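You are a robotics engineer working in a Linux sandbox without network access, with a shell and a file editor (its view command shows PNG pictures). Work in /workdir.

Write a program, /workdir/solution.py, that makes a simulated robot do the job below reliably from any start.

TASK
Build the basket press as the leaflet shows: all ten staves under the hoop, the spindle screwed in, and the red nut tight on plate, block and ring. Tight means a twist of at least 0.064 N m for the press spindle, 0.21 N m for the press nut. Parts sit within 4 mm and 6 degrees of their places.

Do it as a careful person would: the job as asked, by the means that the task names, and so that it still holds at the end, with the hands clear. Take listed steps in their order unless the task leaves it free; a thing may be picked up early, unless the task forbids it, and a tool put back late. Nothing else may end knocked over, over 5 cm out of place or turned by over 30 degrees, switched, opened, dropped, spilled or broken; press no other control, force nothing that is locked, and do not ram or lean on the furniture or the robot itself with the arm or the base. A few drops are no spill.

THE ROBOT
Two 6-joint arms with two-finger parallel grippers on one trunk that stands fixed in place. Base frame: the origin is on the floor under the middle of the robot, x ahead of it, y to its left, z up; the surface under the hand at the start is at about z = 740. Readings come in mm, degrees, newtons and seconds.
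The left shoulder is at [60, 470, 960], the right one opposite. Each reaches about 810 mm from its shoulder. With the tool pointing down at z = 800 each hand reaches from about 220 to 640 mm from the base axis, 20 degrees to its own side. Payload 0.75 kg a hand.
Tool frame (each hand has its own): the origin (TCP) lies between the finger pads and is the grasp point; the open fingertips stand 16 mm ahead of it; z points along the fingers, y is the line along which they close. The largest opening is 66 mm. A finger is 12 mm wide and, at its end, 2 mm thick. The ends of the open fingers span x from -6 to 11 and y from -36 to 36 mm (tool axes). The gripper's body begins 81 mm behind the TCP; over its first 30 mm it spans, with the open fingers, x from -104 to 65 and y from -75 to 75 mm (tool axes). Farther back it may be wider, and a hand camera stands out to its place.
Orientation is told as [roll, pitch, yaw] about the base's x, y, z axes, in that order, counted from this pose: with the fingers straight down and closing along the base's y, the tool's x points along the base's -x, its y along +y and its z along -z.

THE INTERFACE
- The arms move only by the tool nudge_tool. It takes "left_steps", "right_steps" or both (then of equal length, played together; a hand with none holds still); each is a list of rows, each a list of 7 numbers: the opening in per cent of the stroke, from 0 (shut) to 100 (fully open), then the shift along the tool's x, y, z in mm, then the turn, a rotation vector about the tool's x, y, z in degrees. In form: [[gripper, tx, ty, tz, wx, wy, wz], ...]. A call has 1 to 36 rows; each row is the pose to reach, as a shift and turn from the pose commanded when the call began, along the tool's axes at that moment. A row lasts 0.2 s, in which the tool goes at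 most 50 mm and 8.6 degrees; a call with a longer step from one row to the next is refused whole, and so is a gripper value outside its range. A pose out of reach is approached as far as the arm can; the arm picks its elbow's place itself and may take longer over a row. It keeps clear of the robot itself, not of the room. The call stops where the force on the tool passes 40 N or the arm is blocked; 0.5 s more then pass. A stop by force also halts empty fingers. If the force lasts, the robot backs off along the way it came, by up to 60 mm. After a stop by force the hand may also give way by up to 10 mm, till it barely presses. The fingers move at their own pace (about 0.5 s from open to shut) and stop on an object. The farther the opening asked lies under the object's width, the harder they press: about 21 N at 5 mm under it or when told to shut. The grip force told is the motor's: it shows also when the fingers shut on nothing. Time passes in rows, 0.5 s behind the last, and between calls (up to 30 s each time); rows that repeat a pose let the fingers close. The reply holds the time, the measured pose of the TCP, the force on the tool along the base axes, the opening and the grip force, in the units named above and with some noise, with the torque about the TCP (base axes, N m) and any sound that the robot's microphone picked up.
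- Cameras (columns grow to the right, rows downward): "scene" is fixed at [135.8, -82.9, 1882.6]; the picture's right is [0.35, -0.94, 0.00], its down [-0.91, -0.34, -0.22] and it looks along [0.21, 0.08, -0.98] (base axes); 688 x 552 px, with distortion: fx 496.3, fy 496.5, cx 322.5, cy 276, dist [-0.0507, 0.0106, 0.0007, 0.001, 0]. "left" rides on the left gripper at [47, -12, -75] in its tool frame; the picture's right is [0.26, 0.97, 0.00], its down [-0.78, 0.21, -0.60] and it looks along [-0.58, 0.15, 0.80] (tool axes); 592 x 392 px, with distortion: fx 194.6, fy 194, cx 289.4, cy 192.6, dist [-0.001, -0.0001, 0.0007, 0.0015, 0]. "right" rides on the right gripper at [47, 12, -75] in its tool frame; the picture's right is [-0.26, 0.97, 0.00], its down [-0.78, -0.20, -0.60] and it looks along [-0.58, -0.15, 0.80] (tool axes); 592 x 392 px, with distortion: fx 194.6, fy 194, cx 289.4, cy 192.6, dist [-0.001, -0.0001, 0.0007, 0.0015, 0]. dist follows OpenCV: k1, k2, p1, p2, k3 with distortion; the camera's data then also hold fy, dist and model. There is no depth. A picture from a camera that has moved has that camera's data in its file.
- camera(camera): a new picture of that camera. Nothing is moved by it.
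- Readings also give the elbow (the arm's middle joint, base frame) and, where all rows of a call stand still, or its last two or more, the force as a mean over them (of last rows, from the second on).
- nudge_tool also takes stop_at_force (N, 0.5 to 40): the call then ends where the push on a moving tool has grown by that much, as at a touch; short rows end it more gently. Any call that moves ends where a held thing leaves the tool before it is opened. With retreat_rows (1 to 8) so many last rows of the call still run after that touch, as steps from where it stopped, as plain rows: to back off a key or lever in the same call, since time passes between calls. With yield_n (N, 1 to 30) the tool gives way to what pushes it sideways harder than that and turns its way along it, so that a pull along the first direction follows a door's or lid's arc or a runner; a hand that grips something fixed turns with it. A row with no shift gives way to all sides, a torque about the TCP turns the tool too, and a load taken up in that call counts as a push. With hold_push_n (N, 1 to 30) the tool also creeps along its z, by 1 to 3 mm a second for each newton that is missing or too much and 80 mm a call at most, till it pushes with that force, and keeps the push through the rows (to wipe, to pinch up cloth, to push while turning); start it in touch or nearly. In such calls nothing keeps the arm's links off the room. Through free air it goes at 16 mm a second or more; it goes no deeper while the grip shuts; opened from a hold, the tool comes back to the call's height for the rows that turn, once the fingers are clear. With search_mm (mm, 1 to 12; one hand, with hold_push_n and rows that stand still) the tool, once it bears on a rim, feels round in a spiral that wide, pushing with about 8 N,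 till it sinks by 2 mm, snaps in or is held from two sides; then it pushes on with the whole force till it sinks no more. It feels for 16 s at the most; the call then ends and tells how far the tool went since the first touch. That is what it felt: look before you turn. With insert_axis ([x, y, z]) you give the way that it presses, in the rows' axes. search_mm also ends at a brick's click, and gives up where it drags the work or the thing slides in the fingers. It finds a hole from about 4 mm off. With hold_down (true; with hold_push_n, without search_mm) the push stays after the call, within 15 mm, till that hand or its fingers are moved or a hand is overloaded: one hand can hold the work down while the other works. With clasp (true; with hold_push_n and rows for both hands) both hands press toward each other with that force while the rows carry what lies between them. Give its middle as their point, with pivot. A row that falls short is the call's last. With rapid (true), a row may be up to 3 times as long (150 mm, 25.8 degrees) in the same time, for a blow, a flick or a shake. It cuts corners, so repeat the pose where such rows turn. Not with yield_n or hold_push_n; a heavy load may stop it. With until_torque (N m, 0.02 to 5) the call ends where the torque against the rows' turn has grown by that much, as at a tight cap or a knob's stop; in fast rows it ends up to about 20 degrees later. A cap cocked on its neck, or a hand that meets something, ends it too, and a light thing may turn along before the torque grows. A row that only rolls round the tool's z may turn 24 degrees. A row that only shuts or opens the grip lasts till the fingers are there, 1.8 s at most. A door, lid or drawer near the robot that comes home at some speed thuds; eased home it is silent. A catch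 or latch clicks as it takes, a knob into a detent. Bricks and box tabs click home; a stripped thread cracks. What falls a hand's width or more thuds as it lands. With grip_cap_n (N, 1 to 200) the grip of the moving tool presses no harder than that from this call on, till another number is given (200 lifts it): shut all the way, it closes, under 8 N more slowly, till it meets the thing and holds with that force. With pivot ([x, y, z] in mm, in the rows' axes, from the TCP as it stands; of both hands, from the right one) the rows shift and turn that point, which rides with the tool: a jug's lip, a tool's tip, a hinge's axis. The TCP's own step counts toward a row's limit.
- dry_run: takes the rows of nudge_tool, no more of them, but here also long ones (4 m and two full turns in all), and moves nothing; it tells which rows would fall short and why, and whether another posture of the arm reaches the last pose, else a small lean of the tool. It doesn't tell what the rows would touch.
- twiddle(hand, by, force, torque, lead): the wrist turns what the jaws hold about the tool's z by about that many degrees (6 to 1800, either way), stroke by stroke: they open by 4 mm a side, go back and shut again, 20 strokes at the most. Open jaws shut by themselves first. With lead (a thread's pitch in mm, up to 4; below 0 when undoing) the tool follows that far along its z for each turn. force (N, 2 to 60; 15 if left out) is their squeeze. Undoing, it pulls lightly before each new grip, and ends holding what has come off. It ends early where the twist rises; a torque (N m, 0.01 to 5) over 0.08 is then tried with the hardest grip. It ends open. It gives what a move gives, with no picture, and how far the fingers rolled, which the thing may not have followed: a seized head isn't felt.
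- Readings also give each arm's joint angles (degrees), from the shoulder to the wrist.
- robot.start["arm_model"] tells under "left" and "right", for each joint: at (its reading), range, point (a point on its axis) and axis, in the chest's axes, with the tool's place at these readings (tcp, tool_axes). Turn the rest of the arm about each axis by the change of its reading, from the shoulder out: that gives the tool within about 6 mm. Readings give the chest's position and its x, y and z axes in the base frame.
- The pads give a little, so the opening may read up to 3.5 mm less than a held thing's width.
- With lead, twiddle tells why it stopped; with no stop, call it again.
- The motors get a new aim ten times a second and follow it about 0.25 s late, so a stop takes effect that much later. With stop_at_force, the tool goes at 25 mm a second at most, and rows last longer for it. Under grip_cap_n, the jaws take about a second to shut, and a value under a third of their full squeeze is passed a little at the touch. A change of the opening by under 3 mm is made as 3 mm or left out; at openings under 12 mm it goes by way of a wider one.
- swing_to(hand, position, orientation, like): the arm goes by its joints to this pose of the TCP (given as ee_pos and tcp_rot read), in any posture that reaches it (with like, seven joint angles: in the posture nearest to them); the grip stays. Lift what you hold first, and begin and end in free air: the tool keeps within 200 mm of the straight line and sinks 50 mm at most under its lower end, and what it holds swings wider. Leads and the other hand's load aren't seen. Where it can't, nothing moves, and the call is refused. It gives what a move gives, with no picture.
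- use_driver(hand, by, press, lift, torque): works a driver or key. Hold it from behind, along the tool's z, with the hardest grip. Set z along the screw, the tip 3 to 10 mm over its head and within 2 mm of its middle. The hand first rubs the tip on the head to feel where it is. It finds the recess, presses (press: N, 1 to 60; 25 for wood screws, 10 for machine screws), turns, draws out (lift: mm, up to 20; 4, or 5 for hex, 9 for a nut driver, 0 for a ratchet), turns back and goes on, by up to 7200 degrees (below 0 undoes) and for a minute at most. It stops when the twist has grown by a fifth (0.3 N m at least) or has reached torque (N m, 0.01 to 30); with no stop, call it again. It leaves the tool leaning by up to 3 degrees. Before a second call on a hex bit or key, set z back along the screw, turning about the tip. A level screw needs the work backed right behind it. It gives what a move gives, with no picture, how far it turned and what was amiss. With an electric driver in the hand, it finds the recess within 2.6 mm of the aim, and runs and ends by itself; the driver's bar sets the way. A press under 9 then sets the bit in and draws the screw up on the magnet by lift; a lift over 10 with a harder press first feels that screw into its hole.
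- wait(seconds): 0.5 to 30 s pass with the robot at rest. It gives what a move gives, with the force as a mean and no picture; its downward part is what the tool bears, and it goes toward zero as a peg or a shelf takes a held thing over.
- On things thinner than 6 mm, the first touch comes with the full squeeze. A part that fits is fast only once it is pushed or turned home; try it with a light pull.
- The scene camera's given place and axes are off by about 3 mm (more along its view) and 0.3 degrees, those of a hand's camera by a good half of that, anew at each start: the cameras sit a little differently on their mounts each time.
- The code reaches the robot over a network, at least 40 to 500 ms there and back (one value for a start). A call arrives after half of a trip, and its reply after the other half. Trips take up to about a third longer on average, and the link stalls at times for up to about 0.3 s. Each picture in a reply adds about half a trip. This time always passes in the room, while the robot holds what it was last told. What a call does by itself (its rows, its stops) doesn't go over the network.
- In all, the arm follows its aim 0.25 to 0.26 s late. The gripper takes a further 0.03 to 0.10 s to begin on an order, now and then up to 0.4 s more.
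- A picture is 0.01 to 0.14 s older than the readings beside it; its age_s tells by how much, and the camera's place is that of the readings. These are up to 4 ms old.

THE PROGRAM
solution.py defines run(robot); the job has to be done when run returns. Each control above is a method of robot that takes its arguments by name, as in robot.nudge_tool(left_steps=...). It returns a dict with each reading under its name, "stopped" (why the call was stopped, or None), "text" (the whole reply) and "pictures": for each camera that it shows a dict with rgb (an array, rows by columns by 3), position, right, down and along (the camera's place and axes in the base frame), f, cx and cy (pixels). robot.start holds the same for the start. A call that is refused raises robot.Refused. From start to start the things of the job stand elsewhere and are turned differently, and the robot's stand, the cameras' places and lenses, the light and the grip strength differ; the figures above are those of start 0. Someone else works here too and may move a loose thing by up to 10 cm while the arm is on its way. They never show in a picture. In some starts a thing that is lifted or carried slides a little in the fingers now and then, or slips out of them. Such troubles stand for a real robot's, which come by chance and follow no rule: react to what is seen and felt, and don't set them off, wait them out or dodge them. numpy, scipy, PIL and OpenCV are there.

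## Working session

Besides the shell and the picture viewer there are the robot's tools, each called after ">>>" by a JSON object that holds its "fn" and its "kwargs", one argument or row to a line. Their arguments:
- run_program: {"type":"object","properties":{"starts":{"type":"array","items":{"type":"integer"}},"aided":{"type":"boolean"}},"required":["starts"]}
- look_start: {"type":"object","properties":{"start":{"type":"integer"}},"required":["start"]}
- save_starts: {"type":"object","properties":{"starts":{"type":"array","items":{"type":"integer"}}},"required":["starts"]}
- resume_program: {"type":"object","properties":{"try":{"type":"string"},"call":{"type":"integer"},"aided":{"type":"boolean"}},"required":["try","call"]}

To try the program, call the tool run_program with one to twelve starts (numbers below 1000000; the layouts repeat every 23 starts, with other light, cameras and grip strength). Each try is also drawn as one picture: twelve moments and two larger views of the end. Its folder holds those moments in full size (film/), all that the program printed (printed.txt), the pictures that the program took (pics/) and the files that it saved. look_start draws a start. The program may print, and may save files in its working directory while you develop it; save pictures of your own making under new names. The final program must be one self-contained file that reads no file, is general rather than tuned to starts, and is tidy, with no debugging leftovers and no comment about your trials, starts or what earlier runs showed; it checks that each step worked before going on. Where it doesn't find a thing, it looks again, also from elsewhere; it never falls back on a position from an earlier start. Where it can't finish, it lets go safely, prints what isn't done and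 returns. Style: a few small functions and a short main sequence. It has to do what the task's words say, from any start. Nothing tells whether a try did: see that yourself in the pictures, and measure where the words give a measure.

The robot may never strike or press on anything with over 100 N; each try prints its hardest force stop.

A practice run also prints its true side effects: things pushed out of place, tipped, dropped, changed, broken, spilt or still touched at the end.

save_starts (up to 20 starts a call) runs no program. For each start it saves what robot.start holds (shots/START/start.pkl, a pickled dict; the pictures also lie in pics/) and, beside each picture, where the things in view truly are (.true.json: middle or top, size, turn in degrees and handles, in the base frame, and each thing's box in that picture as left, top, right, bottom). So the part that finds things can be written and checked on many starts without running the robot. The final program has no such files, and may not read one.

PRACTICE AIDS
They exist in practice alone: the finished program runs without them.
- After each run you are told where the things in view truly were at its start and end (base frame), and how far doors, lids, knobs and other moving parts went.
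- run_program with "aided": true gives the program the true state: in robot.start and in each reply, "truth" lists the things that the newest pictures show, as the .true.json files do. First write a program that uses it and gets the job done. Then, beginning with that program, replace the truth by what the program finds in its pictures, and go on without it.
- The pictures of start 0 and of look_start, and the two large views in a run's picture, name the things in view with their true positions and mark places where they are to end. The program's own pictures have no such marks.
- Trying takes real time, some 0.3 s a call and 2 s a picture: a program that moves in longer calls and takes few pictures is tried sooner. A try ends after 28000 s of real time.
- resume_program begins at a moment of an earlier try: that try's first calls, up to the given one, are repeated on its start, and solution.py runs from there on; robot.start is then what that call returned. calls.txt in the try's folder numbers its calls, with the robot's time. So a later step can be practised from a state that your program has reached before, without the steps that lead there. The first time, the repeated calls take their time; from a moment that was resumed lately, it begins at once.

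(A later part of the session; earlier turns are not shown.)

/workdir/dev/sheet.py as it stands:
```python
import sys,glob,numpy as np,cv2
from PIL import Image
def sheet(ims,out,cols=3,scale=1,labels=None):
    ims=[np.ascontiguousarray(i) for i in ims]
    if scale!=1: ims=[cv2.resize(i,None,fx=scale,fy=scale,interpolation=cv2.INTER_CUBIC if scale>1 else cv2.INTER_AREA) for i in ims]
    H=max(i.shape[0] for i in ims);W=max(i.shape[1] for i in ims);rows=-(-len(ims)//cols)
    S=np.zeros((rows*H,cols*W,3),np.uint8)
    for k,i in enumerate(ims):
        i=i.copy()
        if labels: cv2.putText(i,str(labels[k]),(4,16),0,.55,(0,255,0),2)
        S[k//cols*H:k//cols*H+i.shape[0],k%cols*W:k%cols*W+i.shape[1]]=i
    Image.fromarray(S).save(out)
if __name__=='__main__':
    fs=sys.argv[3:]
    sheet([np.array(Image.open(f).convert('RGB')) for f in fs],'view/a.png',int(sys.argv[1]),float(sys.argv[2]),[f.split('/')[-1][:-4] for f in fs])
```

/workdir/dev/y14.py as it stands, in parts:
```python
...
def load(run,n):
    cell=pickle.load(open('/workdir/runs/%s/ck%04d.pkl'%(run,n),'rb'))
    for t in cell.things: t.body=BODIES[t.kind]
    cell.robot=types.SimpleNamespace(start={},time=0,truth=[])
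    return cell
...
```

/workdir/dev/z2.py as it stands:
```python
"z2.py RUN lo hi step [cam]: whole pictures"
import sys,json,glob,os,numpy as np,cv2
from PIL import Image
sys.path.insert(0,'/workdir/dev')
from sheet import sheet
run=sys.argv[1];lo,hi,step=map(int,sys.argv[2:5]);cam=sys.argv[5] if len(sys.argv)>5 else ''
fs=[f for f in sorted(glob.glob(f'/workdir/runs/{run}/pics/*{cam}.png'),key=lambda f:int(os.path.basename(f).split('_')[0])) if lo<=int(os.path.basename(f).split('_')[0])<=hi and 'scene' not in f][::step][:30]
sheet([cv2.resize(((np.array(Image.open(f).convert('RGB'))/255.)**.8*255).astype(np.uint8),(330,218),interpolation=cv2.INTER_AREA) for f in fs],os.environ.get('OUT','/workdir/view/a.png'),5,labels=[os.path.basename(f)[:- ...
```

View /workdir/view/a.png

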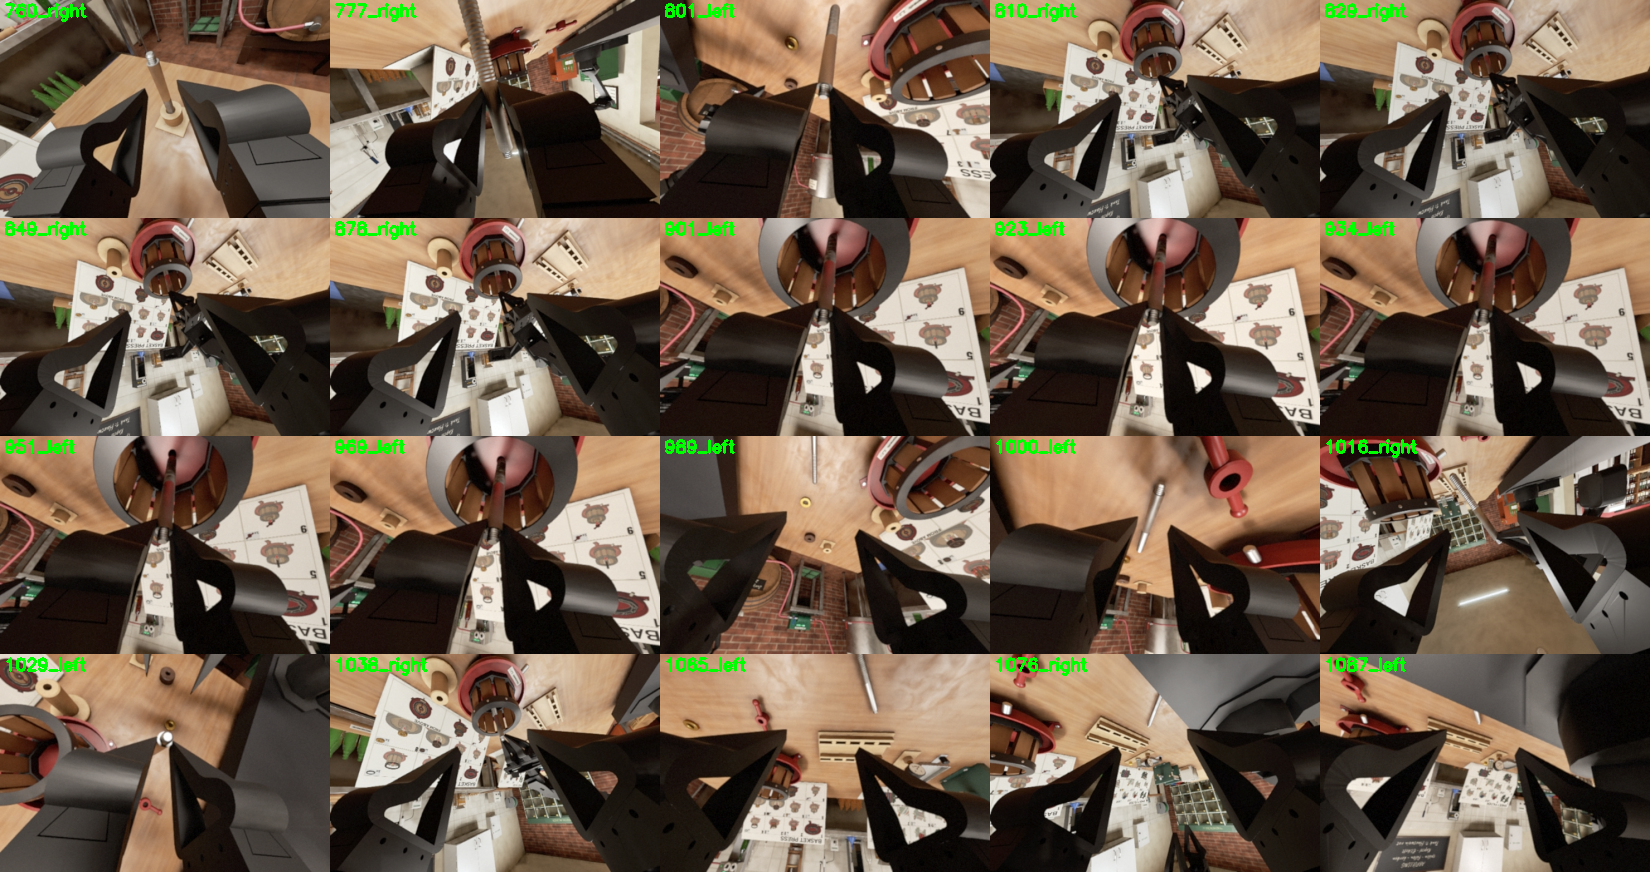

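View /workdir/view/b.png

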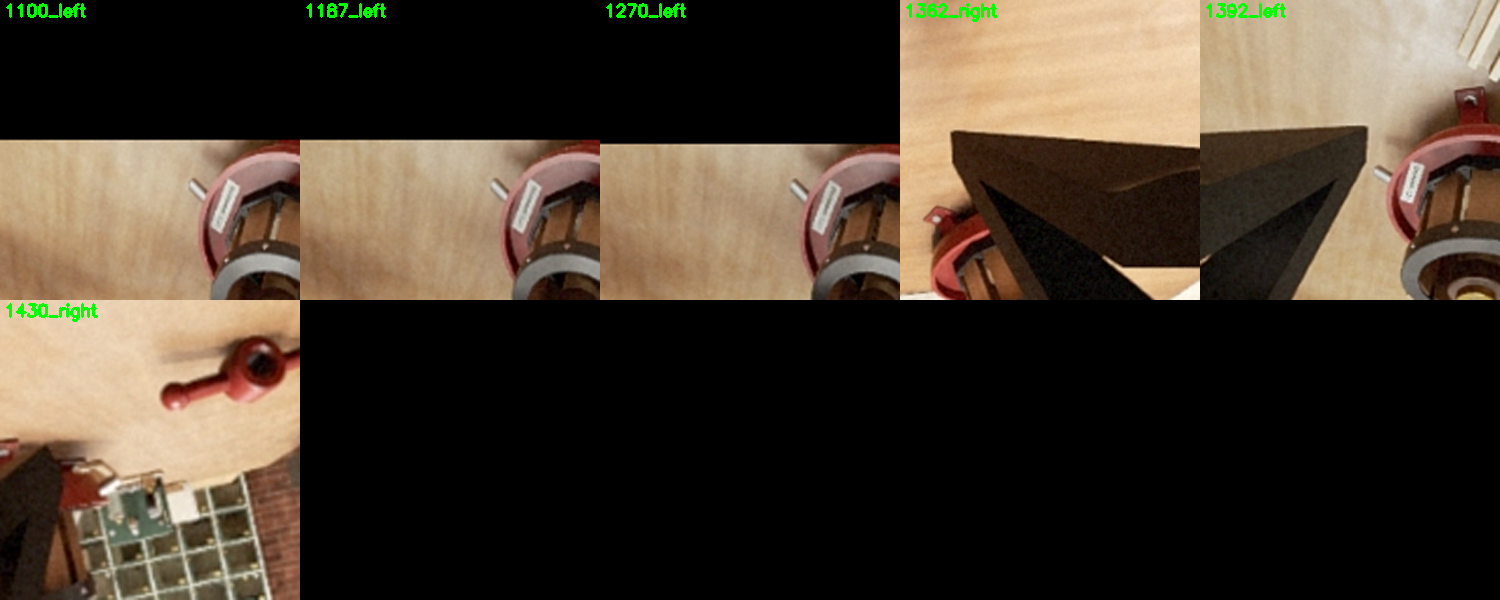

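```bash
cd /workdir && export OMP_NUM_THREADS=1 && sed -n '/^def tell_ends/,$p' src/f_fallen.py; python3 - <<'E'
import sys,glob,os,numpy as np,cv2
from PIL import Image
sys.path.insert(0,'dev')
from sheet import sheet
def pics(run,ns):
    return [(np.array(Image.open(glob.glob(f'runs/{run}/pics/{n:03d}_*.png')[0]).convert('RGB'))/255.)**.8*255 for n in ns]
fs=sorted(glob.glob('runs/068_start188/pics/*.png'),key=lambda f:int(os.path.basename(f).split('_')[0]))
print([os.path.basename(f)[:-4] for f in fs if 480<int(os.path.basename(f).split('_')[0])<790])
fs=sorted(glob.glob('runs/068_start187/pics/*.png'),key=lambda f:int(os.path.basename(f).split('_')[0]))
print(len(fs),os.path.basename(fs[-1]))
E
OUT=view/a.png python3 dev/z2.py 068_start187 880 1950 11; OUT=view/b.png python3 dev/z2.py 068_start188 480 780 3
```

```text
def tell_ends(views, spindle):
    """Of the two ways round that the spindle may lie, takes that in which the stub at its foot shows best."""
    eyes = [(view, view.last.eye) for view in views if view.fit([spindle], commit=False)]

    def sharpness(rest):
        spindle.rest, total = rest, 0
        for view, eye in eyes:
            middles, uv = view.visible(spindle, eye, view.occluders())
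            stub = uv[tf(inv(spindle.pose()), middles)[:, 2] < 9.5]
            if len(stub):
                step = view.contrast(stub, normals(stub), 1)[1][:, 1:-1].max(1)
                total += np.mean(step / (step + 4))
        return total

    spindle.rest = max([spindle.rest, spindle.rest @ pose(rot(0, pi), 2 * spindle.body.middle)], key=sharpness)
['491_left', '493_left', '497_left', '498_right', '504_left', '505_right', '511_left', '512_right', '518_right', '520_right', '528_right', '532_left', '534_left', '549_left', '552_left', '553_right', '559_scene', '561_right', '563_right', '565_right', '569_left', '571_left', '573_left', '576_scene', '578_right', '580_right', '582_right', '586_left', '588_left', '590_left', '596_right', '598_right', '613_left', '618_right', '623_left', '625_scene', '627_right', '629_right', '631_right', '634_left', '637_left', '639_left', '641_scene', '643_right', '645_right', '647_right', '650_left', '652_left', '654_left', '659_left', '661_left', '671_right', '673_scene', '675_right', '677_right', '679_right', '683_left', '685_left', '687_left', '689_scene', '691_right', '693_right', '695_right', '699_left', '701_left', '703_left', '708_right', '710_right', '720_right', '724_right', '725_left', '729_right', '734_right', '735_left', '739_right', '740_left', '744_right', '745_left', '756_right', '757_left', '760_right', '761_left', '767_right', '769_right', '777_right', '781_left', '783_left']
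433 1873_left.png
22
27
```

View /workdir/view/a.png

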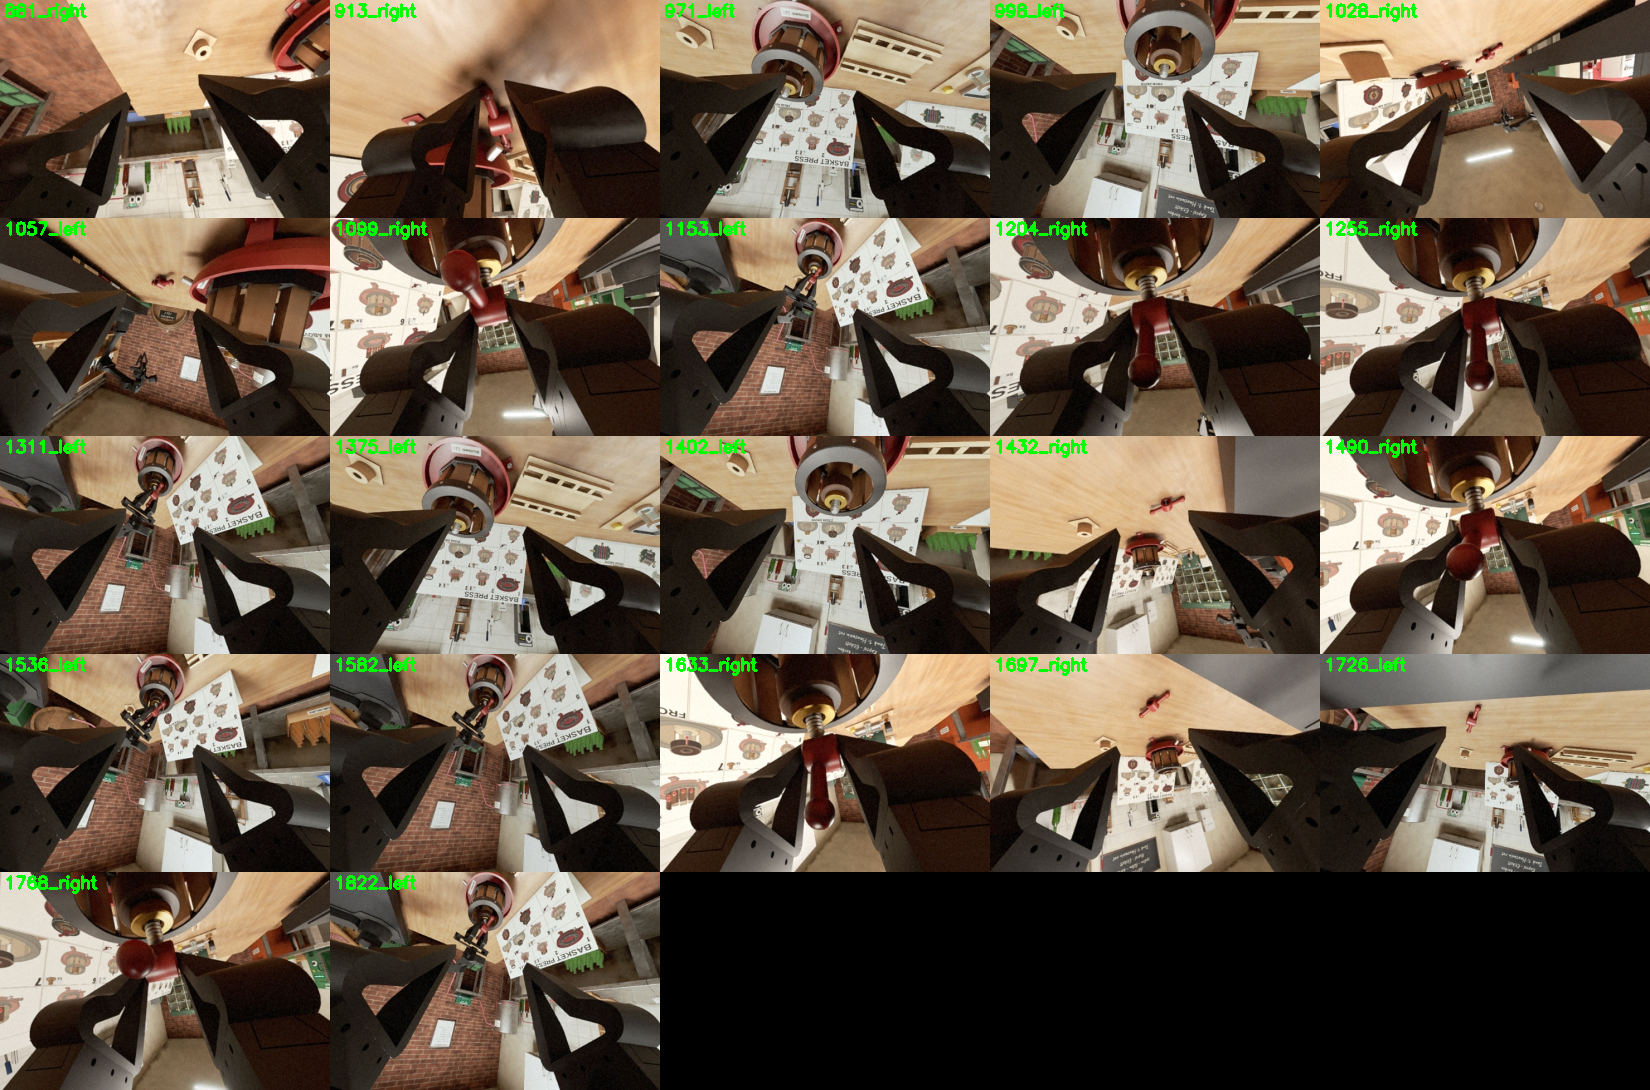

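View /workdir/view/b.png

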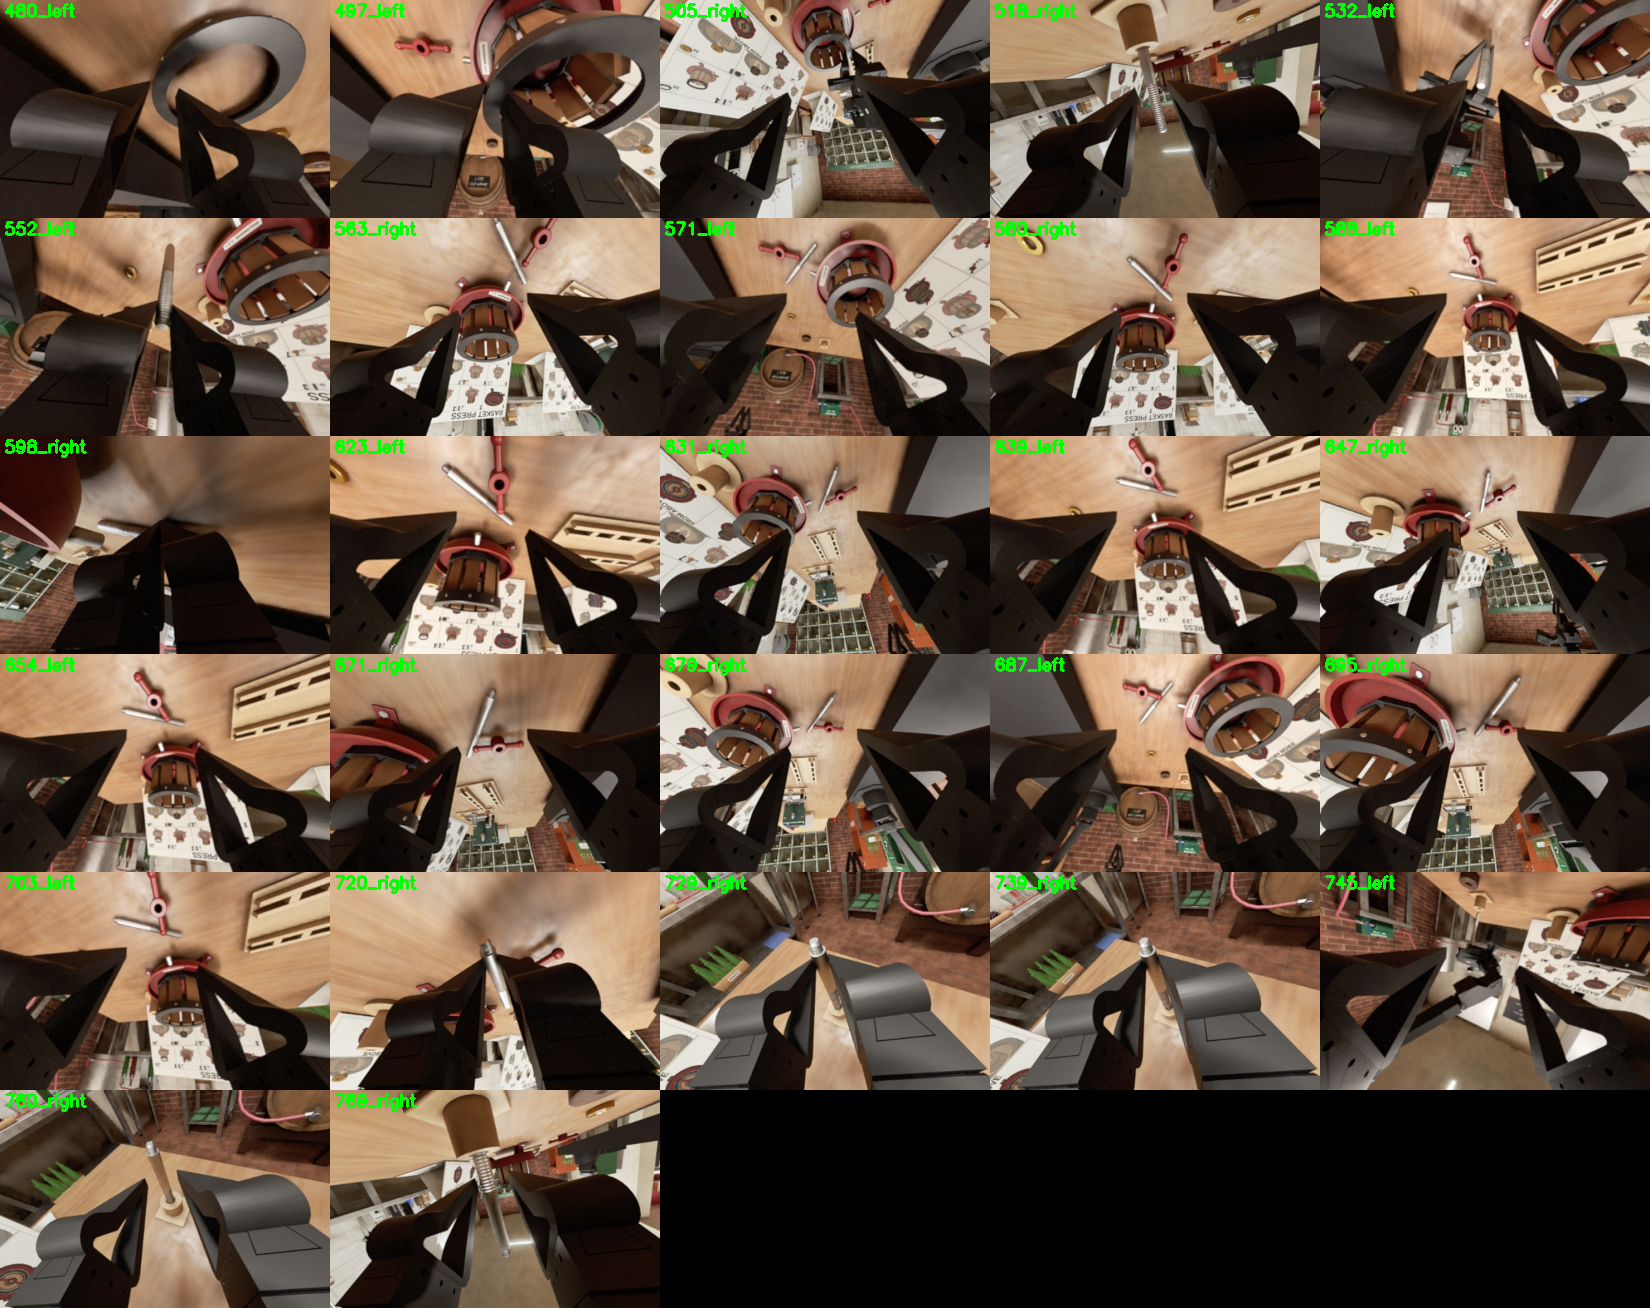

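```bash
cd /workdir && export OMP_NUM_THREADS=1 && python3 - <<'E'
import sys,glob,os,numpy as np,cv2
from PIL import Image
sys.path.insert(0,'dev')
from sheet import sheet
fs=sorted(glob.glob('runs/068_start187/pics/*right.png'),key=lambda f:int(os.path.basename(f).split('_')[0]))
num=lambda f:int(os.path.basename(f).split('_')[0])
sel=[f for f in fs if 890<=num(f)<=935 or 1070<=num(f)<=1135 or 1425<=num(f)<=1520]
print([num(f) for f in sel])
def crop(f):
    im=((np.array(Image.open(f).convert('RGB'))/255.)**.65*255).astype(np.uint8)
    return cv2.resize(im[20:330,130:440],(280,280),interpolation=cv2.INTER_CUBIC)
sheet([crop(f) for f in sel[:36]],'view/a.png',6,labels=[num(f) for f in sel[:36]])
E
```

```text
[892, 894, 897, 911, 913, 922, 1071, 1076, 1078, 1080, 1091, 1094, 1099, 1105, 1110, 1115, 1135, 1427, 1430, 1432, 1437, 1439, 1449, 1451, 1455, 1470, 1484, 1490, 1496, 1510]
```

View /workdir/view/a.png

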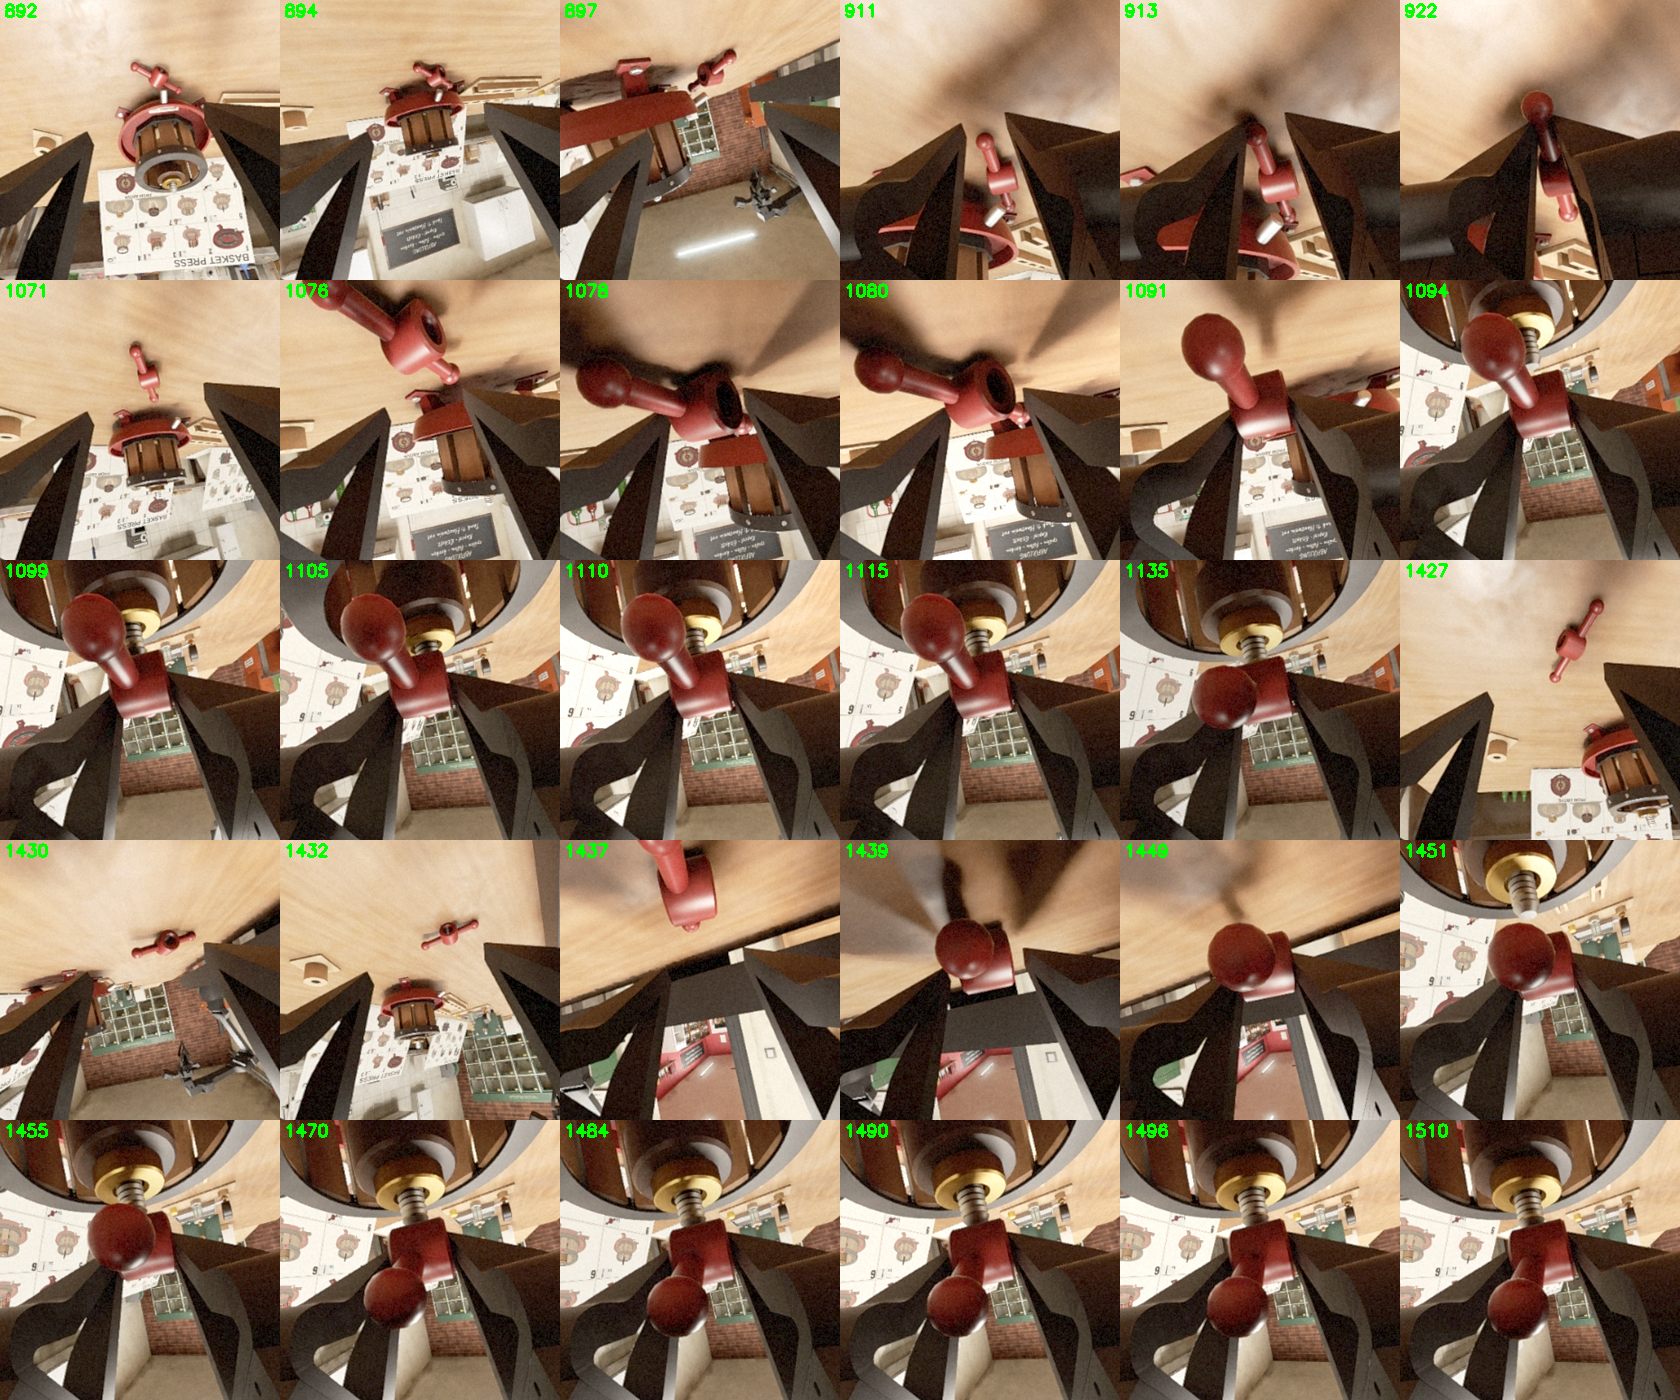

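```bash
cd /workdir && cat dev/falls.py | head -70; cat dev/x_flip.py; sed -n 45,103p src/f_survey.py; grep -h -A1 "plan nut" -A12 runs/067*/o.txt | grep gripped | cut -c1-40 | tr '\n' ' '; grep -l "searched.*None" runs/0[3-6]*/o.txt | while read f; do grep -H -B1 "searched.*None" $f | grep -c "guess spindle" | sed "s|^|$f |"; done | grep -v " 0$"
```

```text
"falls.py RUNS: where dropped staves came to rest"
from lib import *
import re
for run in sys.argv[1:]:
  for d in sorted(glob.glob('/workdir/runs/%s*'%run)):
    if not os.path.exists(d+'/log.pkl'): continue
    log=pickle.load(open(d+'/log.pkl','rb'));seen=[]
    if not log or len(log[0])!=4 or not os.path.exists(d+"/o.txt"): continue
    inj=[(int(l.split()[0]),l[l.index('['):l.index(']')+1]) for l in open(d+'/o.txt') if 'INJECT stave' in l]
    base=[t['centre'][:2] for _,_,_,r in log[:30] for t in r.get('truth') or [] if 'tray' in t['name'] or 'base' in t['name']][:1]
    for n,name,k,r in log:
        if name!='camera' or 'scene' not in r['pictures'] or min(r.get('left_gripper_width',66),r.get('right_gripper_width',66))<60: continue
        for t in r.get('truth') or []:
            if 'oak' in t['name'] and t['tilt']>10 and all(norm(np.subtract(t['centre'],s))>8 for s in seen):
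                seen.append(t['centre']);src=[i for i in inj if 0<n-i[0]<14]
                print(d[-11:],n,src[-1][1] if src else '','->',t['centre'],t['yaw'],t['tilt'],base)
DONE, HOME = [], {}


def spoil(cell, kind):
    thing = cell.the(kind)
    if kind in DONE:
        seat = min(table_spots(cell, kind)[:6] or [HOME[kind]], key=lambda s: max(choose(cell, [], s, GRIPS[kind], [a]).cost for a in cell.arms))
        for _ in range(3):
            plan, end = plan_move(cell, [thing], seat)
            say('plan', kind, describe(plan), now(cell))
            cell.work = Work(thing, end)
            pick(cell, plan.arm, plan.grip, *plan.take.choice)
            if isinstance(end, Offer):
                travel(cell, plan.arm, plan.arm.link.solve(plan.give.poses[0]))
                continue
            show(cell, plan.arm)
            place(cell, plan.arm, end, plan.give.choice)
            cell.work = None
            if end is seat:
                return
    spots, best = table_spots(cell, kind), None
    HOME[kind] = Seat(None, flat(*thing.pose()[:2, 3], TABLE), evenly(24), 0, (1,))
    spots = spots or [HOME[kind]]
    grips = [g for g in GRIPS[kind] if g.tool[2, 2] > (-.7 if kind == 'nut' else -.9)]
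    for spot in spots[:1]:
        x, y = spot.local[:2, 3]
        for lean, a in product((108, 120, 135), (0, 1.5, 3.1, -1.5)):
            z = 35 + BODIES[kind].high[0] * sin(radians(lean)) + 15
            offer = Offer(None, flat(x, y, TABLE + z, a) @ pose(rot(1, radians(lean))), evenly(8), 0, (0,))
            plan = choose(cell, [thing], offer, grips, cell.arms)
            if plan.arm and (best is None or plan.cost - lean / 3 < best[0]):
                best = plan.cost - lean / 3, plan
    if best is None:
        return
    plan = best[1]
    arm, cell.work = plan.arm, Work(thing, spots[0])
    pick(cell, arm, plan.grip, *plan.take.choice)
    travel(cell, arm, arm.link.solve(plan.give.poses[0]))
    say('INJECT', kind, thing.middle(), thing.pose()[2, 2])
    arm.grip(OPEN)
    DONE.append(kind)
    let_go(cell, arm)
    raise Trouble('injected')


STEPS = {'finding the parts': find_parts, 'hoop': lambda cell: spoil(cell, 'hoop')}

def candidates(cell, thing, views, slack):
    """Places on the table where the thing may stand, the likeliest first."""
    kit = cell.kit(thing)
    edges = plan_edges([(thing.body, np.eye(4))] + [(t.body, t.local()) for t in kit[1:]])
    X, Y = np.meshgrid(*[np.arange(*span, MESH) for span in BENCH], indexing='ij')
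    spectra = [{z: fft2(edge_map(view, X, Y, z)) for z in edges} for view in views]
    score, turned = np.zeros_like(X), np.zeros_like(X)
    for yaw in radians(YAWS.get(thing.kind, [0])):
        match = match_map(edges, spectra, yaw, slack)
        turned[match > score], score = yaw, np.maximum(score, match)
    score[Y > cell.the('base').pose()[1, 3] + NEXT_DOOR] = 0
    ground = np.c_[X.ravel(), Y.ravel(), np.full(X.size, TABLE + 3)]
    for other in (t for t in cell.things if t not in kit and t.parent is None):
        points = tf(inv(other.pose()), ground)
        score[np.min([s.distance(points) for s in other.body.solids], axis=0).reshape(X.shape) < 8] = 0
    while score.max() > 0:
        best = np.unravel_index(score.argmax(), score.shape)
        yield flat(X[best], Y[best], TABLE, turned[best])
        score[np.hypot(X - X[best], Y - Y[best]) < 25] = 0


def rests(cell, thing, spot, slack):
    """How a thing may rest at that spot, as arguments of put. After a fall it may be propped up or on its head."""
    sigma = (slack * .7, 25 if thing.kind == 'leaflet' else slack * .7, .2, .1, .1, 4)
    yield spot, sigma
    if cell.work and cell.work.thing is thing:
        sides = [spot, spot @ overturned('hoop')] if thing.kind == 'hoop' else [spot]
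        yield from ((T, sigma) for T in sides[1:])
        yield from ((shifted(T, 6 * UP), PROPPED) for T in sides)


def find(cell, thing, views):
    """Looks for a thing that stands on the table. Returns whether it is there."""
    belief, slack, scored = cell.belief, 24 if thing.kind == 'base' else 8, []
    x, P, spots = belief.x, belief.P, islice(candidates(cell, thing, views, slack), 4)
    for place in (place for spot in spots for place in rests(cell, thing, spot, slack)):
        belief.x, belief.P = x, P
        thing.put(*place)
        scored.append((fit_all(views, cell.kit(thing), .55) - .08 * (place[1] is PROPPED), place, belief.x, belief.P))
        if scored[-1][0] > .8:
            break
    say('  find', thing.kind, [(round(float(t[0]), 2), t[1][0][:2, 3].tolist()) for t in scored])  #dbg
    for share, place, *state in sorted(scored, key=lambda entry: -entry[0])[:2]:
        thing.put(*place)
        belief.x, belief.P = state
        if thing.kind == 'leaflet' and share > .3:      # an obstacle only: its shape is too rough to learn from
            T, belief.x, belief.P = thing.pose(), x, P
            thing.put(T, ON_TABLE)
            return True
        if share > .55 or share > .3 and refit(inspect(cell, cell.kit(thing)), cell.kit(thing), [thing]) > SEEN:
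            return True
    belief.x, belief.P = x, P
    thing.put(NOWHERE, ON_TABLE)
    return False


def scan(cell, stations):
    """Pictures of the table: one from above with the arms out of the way, and one from each hand at each station."""
 927   gripped 29.4 miss [ 0.3 -0.1 -0.3  820   gripped 28.1 miss [ 0.2 -0.6  0.1 1061   gripped 29.4 miss [-0.1  0.3 -0.8  982   gripped 29.4 miss [ 0.5  0.1 -0.2  873   gripped 28.1 miss [-0.4 -0.1 -0.9  831   gripped 28.4 miss [0.6 0.4 0. ] [  908   gripped 28.2 miss [-0.4 -0.5  0.1  979   gripped 29.4 miss [-0.3 -0.3 -0.4 1210   gripped 28.2 miss [-0.2 -0.5 -0.4 1370   gripped 28.1 miss [ 0.4 -0.1 -0.4  840   gripped 29.5 miss [-0.   0.5 -0.5  855   gripped 29.4 miss [ 0.   0.4 -0.7 1032   gripped 28.1 miss [2.7 0.5 1.7] [ 1070   gripped 28.1 miss [-1.5 -0.7 -1.  runs/040_start37/o.txt 2
runs/044_start56/o.txt 4
runs/045_start62/o.txt 4
runs/045_start67/o.txt 2
runs/046_start67/o.txt 2
runs/057_start121/o.txt 1
runs/058_start121/o.txt 1
runs/059_start131/o.txt 2
runs/066_start122/o.txt 1
```

```bash
cd /workdir && sed -n 1,110p src/c_vision.py; cat dev/tail.py | head -90; sed -n '/^def inspect/,/^def [a-z]*(/p' src/*.py
```

```text
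# ---------------------------------------------------------------- what is known, and how well

NOWHERE = flat(5000, 0, TABLE)
SEEN = .45                        # the share of a thing's edges that proves it to be there

# How far things may be off: mm along x, y, z, and degrees about them.
ON_TABLE, IN_HAND = (2.5, 2.5, .1, .05, .05, 2), (1.2, .3, 1.2, .5, 1.5, .5)
IN_SEAT = defaultdict(lambda: (.4, .4, .1, .2, .2, .3), stave=(.3, .3, .1, .8, .3, .4), hoop=(2, 2, .1, .2, .2, .3))


def adjoint(T):
    """Turns a small motion given in the frame T into one about the base's origin."""
    R = T[:3, :3]
    return np.block([[R, np.cross(T[:3, 3], R.T).T], [np.zeros((3, 3)), R]])


class Belief:
    """Mean and covariance of all the small errors."""

    def __init__(self):
        self.x, self.P = np.zeros(0), np.zeros((0, 0))

    def add(self, size):
        self.x, self.P = np.pad(self.x, (0, size)), np.pad(self.P, (0, size))
        return np.arange(len(self.x) - size, len(self.x))

    def fade(self, index, sigma, keep=0.):
        """Keeps only that share of what was known of these errors."""
        factor = np.ones(len(self.x))
        factor[index] = keep
        self.x, self.P = self.x * factor, self.P * np.outer(factor, factor)
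        self.loosen(index, np.sqrt(1 - keep ** 2) * sigma)

    def loosen(self, index, sigma):
        self.P = self.P.copy()
        self.P[index, index] += np.square(sigma)


class Frame:
    """A pose that is known up to a small error, alone or riding on a parent."""

    def __init__(self, belief):
        self.belief, self.index = belief, belief.add(6)
        self.parent = self.pivot = self.rest = None

    def put(self, T, sigma, parent=None, pivot=None):
        """Sets the pose within the parent; sigma (mm, degrees) counts in the frame pivot."""
        self.parent, self.pivot = parent, T if pivot is None else pivot
        self.rest = inv(self.pivot) @ T
        self.belief.fade(self.index, np.r_[sigma[:3], radians(sigma[3:])])

    def local(self):
        return self.pivot @ twist(self.belief.x[self.index]) @ self.rest

    def pose(self):
        return self.parent.pose() @ self.local() if self.parent else self.local()

    def motion(self):
        """How this frame moves with each error."""
        M = self.parent.motion() if self.parent else np.zeros((6, len(self.belief.x)))
        M[:, self.index] += adjoint(self.pose() @ inv(self.rest))
        return M


class Thing(Frame):
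    """Something on the table, in a hand, or standing by its depth in a parent thing."""

    def __init__(self, belief, kind):
        super().__init__(belief)
        self.kind, self.body, self.depth = kind, BODIES[kind], 0.
        self.grip = self.lost_at = None

    def middle(self):
        return tf(self.pose(), self.body.middle)

    def upright(self):
        return abs(self.pose()[2, 2]) > .98

    def loosen(self, scale):
        """Allows for its having moved a little in the ways that its support lets it."""
        sigma = IN_HAND if isinstance(self.parent, Linkage) else IN_SEAT[self.kind] if self.parent else ON_TABLE
        self.belief.loosen(self.index, scale * np.r_[sigma[:3], radians(sigma[3:])])


class Linkage:
    """Where a hand truly is: joints have offsets, bend under load and have play."""
    SIGMA = radians([.4, .5, .6, 1.2, 2, 1.5, .2, .3, 8, 8, 25, .4, .4, .4])
    STRAY = np.r_[.5, .5, .5, radians([.25, .25, .3])]

    def __init__(self, belief, side, q):
        self.belief, self.side, self.q = belief, side, q
        self.index, self.stray = belief.add(14), belief.add(6)
        belief.fade(self.index, self.SIGMA)
        belief.fade(self.stray, self.STRAY)

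    def note(self, q):
        self.belief.fade(self.stray, self.STRAY, np.exp(-norm(q - self.q) / .8))
        self.q = q

    def loosen(self, scale):
        """Allows for the hand having moved within the wrist's play."""
        self.belief.loosen(self.stray, scale * self.STRAY)

    def doubt(self, q):
        """How unsure the hand's place is at these readings."""
        A = (jacobian(self.side, q) * np.c_[[1, 1, 1, 100, 100, 100]]) @ self.basis(q)
        return np.trace(A @ self.belief.P[np.ix_(self.index, self.index)] @ A.T) ** .5

    def basis(self, q):
        load = gravity_load(self.side, q)


# ================================================================ development only
import pickle, sys, types, time, os, traceback
np.set_printoptions(suppress=True, linewidth=200, precision=1)
RESUME = None
OUT, LOG = [], []


def say(*a):
    if not OUT:
        OUT.append(open('o.txt', 'w'))
    print('%4d' % LOG[0].n if LOG else '', *a, file=OUT[0], flush=True)


def err(A, B):
    E = inv(B) @ A
    return np.r_[E[:3, 3], np.degrees(rotvec(E[:3, :3]))]


def now(cell):
    return 't=%.0f cpu=%.0f' % (cell.robot.time, time.process_time())


def truth(cell, thing):
    name = dict(ring='thrust', holder='spindle', rack='stave holder', stave='oak').get(thing.kind, thing.kind)
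    c = tf(thing.pose(), thing.body.middle)
    found = [t for t in cell.robot.truth if name in t['name']]
    if not found:
        return ''
    t = min(found, key=lambda t: norm(t['centre'] - c))
    return 'TRUE %s yaw %.0f tilt %s (mine %s)' % (np.array(t['centre']), t['yaw'], t['tilt'], c - t['centre'])


def describe(p):
    if p.arm is None:
        return 'NONE'
    R = p.grip.tool
    text = '%s%.0f/w%.0f/t%.0f/z%.0f' % (p.arm.side[0].upper(), p.cost, p.grip.width, np.degrees(np.arctan2(-R[2, 0], -R[2, 2])), R[2, 3])
    return text + ('/d%d' % p.give.choice[1] if p.give and p.give.choice else '')


def register():
    module = sys.modules['prog'] = types.ModuleType('prog')
    for k, v in list(globals().items()):
        if isinstance(v, type) and v.__module__.split('.')[0] not in ('scipy', 'numpy', 'itertools', 'functools', 'collections', 'contextlib'):
            v.__module__ = 'prog'
            setattr(module, k, v)


def mark(cell, undone=None):
    if undone is not None:
        cell.undone = undone
    robot, cell.robot = cell.robot, None
    register()
    pickle.dump(cell, open('ck%04d.pkl' % robot.n, 'wb'))
    cell.robot = robot
    robot.save()
    return now(cell)


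def resumed(cell, undone):
    if RESUME:
        register()
        robot, cell = cell.robot, pickle.load(open('/workdir/runs/%s/ck%04d.pkl' % RESUME, 'rb'))
        cell.robot, robot.n, undone = robot, RESUME[1], cell.undone
        for thing in cell.things:
            thing.body = BODIES[thing.kind]
        for arm in cell.arms:
            if arm.held and not getattr(arm.held, 'grip', None):
                arm.held.grip = cell.failed_grips[-1]
        cell.mended = not cell.work
    return cell, undone


class Log:
    def __init__(s, robot):
        s.robot, s.start, s.Refused, s.n, s.time, s.truth = robot, dict(robot.start), robot.Refused, 0, 0, []
        if RESUME:
            s.start = pickle.load(open('/workdir/runs/%s/start.pkl' % RESUME[0], 'rb'))
        pickle.dump(s.start, open('start.pkl', 'wb'))
        s.log = []

    def __getattr__(s, name):
        def call(**k):
            try:
                r = getattr(s.robot, name)(**k)
            except s.robot.Refused as e:
                s.log.append((s.n, name, k, {'refused': str(e)}))
                say('REFUSED', name, e)
def inspect(cell, things):
    """A close picture of the things, in a list, from the nearest free hand that can get one."""
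    for arm in cell.arms:
        park(cell, arm)
    for arm in sorted(cell.arms, key=lambda arm: norm(things[0].pose()[:3, 3] - SHOULDER[arm.side])):
        if post(cell, arm, things):
            return [cell.view(arm)]
    return []
# ---------------------------------------------------------------- finding a long part that has fallen

SCATTER = 230.                    # how far from the hand a part may come to rest


def edge_field(image):
    """The edges of an image as doubled directions: complex numbers of a size up to 1."""
    image = np.log(image.clip(0) + 12)
    slope = cv2.Sobel(image, -1, 1, 0) - 1j * cv2.Sobel(image, -1, 0, 1)
    return ((slope ** 2).sum(2) / ((abs(slope) ** 2).sum(2) + .25)).astype(np.complex64)


class Clue:
    """The sharp edges in a picture that neither the known things nor the leaflet's drawings account for."""

    def __init__(self, view, things, leaflet):
        self.view, self.eye, screens = view, view.eye(), view.occluders()
        if view.fit(things, commit=False):
            self.eye = view.last.eye
        field, known = edge_field(view.image + 40), np.zeros((*view.image.shape[:2], 2), np.float32)
        field = gaussian_filter(field, .6) - gaussian_filter(field, 2.5)
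        for a, middle, b in np.vstack([view.visible(thing, self.eye, screens)[1] for thing in things]):
            way = -2 * heading((b - a)[::-1])
            cv2.line(known, *np.rint([2 * a - middle, 2 * b - middle]).astype(int), (cos(way), sin(way)), 2)
        alike = (field * (known @ [1, 1j])).real.clip(0) / (abs(field) + 1e-6)
        field *= (1 - alike ** 2) / (gaussian_filter(abs(field), 5) + .06)
        rays = view.rays(np.argwhere(np.ones(field.shape))[:, ::-1].astype(float))
        back = inv(leaflet.pose()) @ self.eye
        field[leaflet.body.solids[0].hides(back[:3, 3], tf(back, 2000 * rays), 4).reshape(field.shape)] = 0
        self.field = np.pad(field[1:-1, 1:-1], 1)

    def support(self, points, directions):
        """How well it shows edges that pass these points in these directions; a mean over each row."""
        uv = self.view.project(points, self.eye)
        way = np.angle((self.view.project(points + directions, self.eye) - uv) @ [1j, 1])
        column, row = np.moveaxis(np.rint(uv).clip(0, np.array(self.field.shape[::-1]) - 1).astype(int), -1, 0)
        return (self.field[row, column] * np.exp(-2j * way)).real.clip(-1, 1).mean(-1)

    def lines(self, length, near):
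        """For each straight edge in the picture, the places in space (pairs of ends) where it may lie."""
        heights = TABLE + np.array([h for h in product(np.arange(2, 175, 3.5), repeat=2) if min(h) < 80])
        for segment in cv2.createLineSegmentDetector(quant=1).detect(self.view.image[..., 1].astype(np.uint8))[0]:
            rays = self.view.rays(segment.reshape(2, 2)) @ self.eye[:3, :3].T
            ends = self.eye[:3, 3] + rays * ((heights - self.eye[2, 3]) / np.minimum(rays[:, 2], -.01))[..., None]
            span, away = norm(ends[:, 1] - ends[:, 0], axis=1), norm((ends.mean(1) - near)[:, :2], axis=1)
            ends = ends[(span > .3 * length) & (span < 1.1 * length) & (away < SCATTER)]
            if len(ends) and norm(segment[0, :2] - segment[0, 2:]) > 12 and line_support([self], ends[:1]) > .2:
                yield ends


def line_support(clues, ends):
    points = np.linspace(ends[:, 0], ends[:, 1], 11, axis=1)[:, 1:-1]
    return sum(clue.support(points, .01 * np.diff(ends, axis=1)) for clue in clues)


def rested(T, body):
```

```bash
cd /workdir && export OMP_NUM_THREADS=1 OPENBLAS_NUM_THREADS=1 && ls -d runs/*start{114,137,91,68} 2>/dev/null; cat dev/lib.py | head -30; grep STEP runs/*start137/o.txt | head -8; sed -n 1,40p dev/cov2.py; python3 dev/z1.py 068_start183 528 413 755 330 724 724 1; python3 - <<'E'
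import sys,glob,os,numpy as np,cv2,json
from PIL import Image
sys.path.insert(0,'dev')
from sheet import sheet
ims=[]
for n in ('720_scene','724_left','746_left','756_left'):
    f='runs/068_start183/pics/'+n;j=json.load(open(f+'.json'));im=np.array(Image.open(f+'.png').convert('RGB'))
    X,Y=np.meshgrid(np.arange(400,680,.7),np.arange(270,550,.7),indexing='ij');d=np.stack([X,Y,760+0*X],-1)-j['position'];z=d@j['along']
    ims.append(cv2.remap(im,(j['f']*(d@j['down']*0+d@j['right'])/z+j['cx']).astype('f4'),(j['f']*(d@j['down'])/z+j['cy']).astype('f4'),cv2.INTER_CUBIC))
sheet(ims,'view/a.png',4)
E
```

```text
runs/047_start68
runs/048_start91
runs/057_start114
runs/060_start137
import glob,sys,pickle,json
for f in sorted(glob.glob('/workdir/src/*.py')): exec(compile(open(f).read(),f,'exec'),globals())
exec(compile(open('/workdir/dev/tail.py').read(),'/workdir/dev/tail.py','exec'),globals())
np.set_printoptions(suppress=True,linewidth=200,precision=2)
from sheet import sheet
def paint(rgb,polys,scale=3,box=None,gamma=.7,dots=None):
    im=((rgb/255.)**gamma*255).astype(np.uint8);x0,y0,x1,y1=box or (0,0,im.shape[1],im.shape[0])
    im=cv2.resize(im[y0:y1,x0:x1],None,fx=scale,fy=scale,interpolation=cv2.INTER_CUBIC)
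    f=lambda uv:(((np.clip(uv,-3000,3000)-[x0,y0]+.5)*scale-.5)*16).astype(np.int32)
    for c,ls in polys:
        for uv in ls: cv2.polylines(im,[f(uv)],False,c,1,cv2.LINE_AA,4)
    for c,ps in dots or []:
        for p in f(np.array(ps).reshape(-1,2)): cv2.circle(im,(int(p[0]),int(p[1])),14,c,-1,cv2.LINE_AA,4)
    return im
   0 STEP finding the parts t=0 cpu=1
  48 STEP ['the first five staves'] t=205 cpu=95
 241 STEP ['the other five staves'] t=535 cpu=147
 523 STEP ['the hoop'] t=1029 cpu=224
 572 STEP ['centring the hoop'] t=1120 cpu=239
 602 STEP ['starting the spindle'] t=1177 cpu=250
 671 STEP ['screwing the spindle in'] t=1318 cpu=277
 767 STEP ['the plate'] t=1548 cpu=291
from scenes import *
lib.say=lambda *a:None
plain=lib.takes
def slanted(things,grip):
    for e in plain(things,grip):
        yield e
        thing,tool=e.choice
        for lean,turn in product((0,-15,15,-28,28) if grip.width<15 else (0,),(0,-20,20)):
            if lean or turn:
                c=tf(e.poses[0],(3,0,8));T=e.poses[0]@pose(p=(3,0,8))@pose(rot(0,radians(lean)))@pose(p=(-3,0,-8))
                T=pose(p=c)@flat(0,0,0,radians(turn))@pose(p=-c)@T
                yield End(abs(lean)/3+abs(turn)/2,(thing,inv(thing.pose())@T,lean,turn),[T,shifted(T,8*UP)])
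for seed in range(int(sys.argv[1]),int(sys.argv[2])):
    cell,thing,seat,name=scene(seed);t=time.process_time();out=[]
    lib.takes=plain;a=choose(cell,[thing],None,FALLEN_GRIPS['stave'],cell.arms)
    if a.cost<15: print('easy');continue
    t1=time.process_time();lib.takes=slanted;b=choose(cell,[thing],None,FALLEN_GRIPS['stave'],cell.arms);t2=time.process_time()
    lib.takes=plain;h=plan_shove(cell,thing)
    print(name,describe(a),describe(b),b.arm and b.take.choice[2:],'shove' if h else 'NOSHOVE','cpu %.0f %.0f'%(t1-t,t2-t1),flush=True)
1
```

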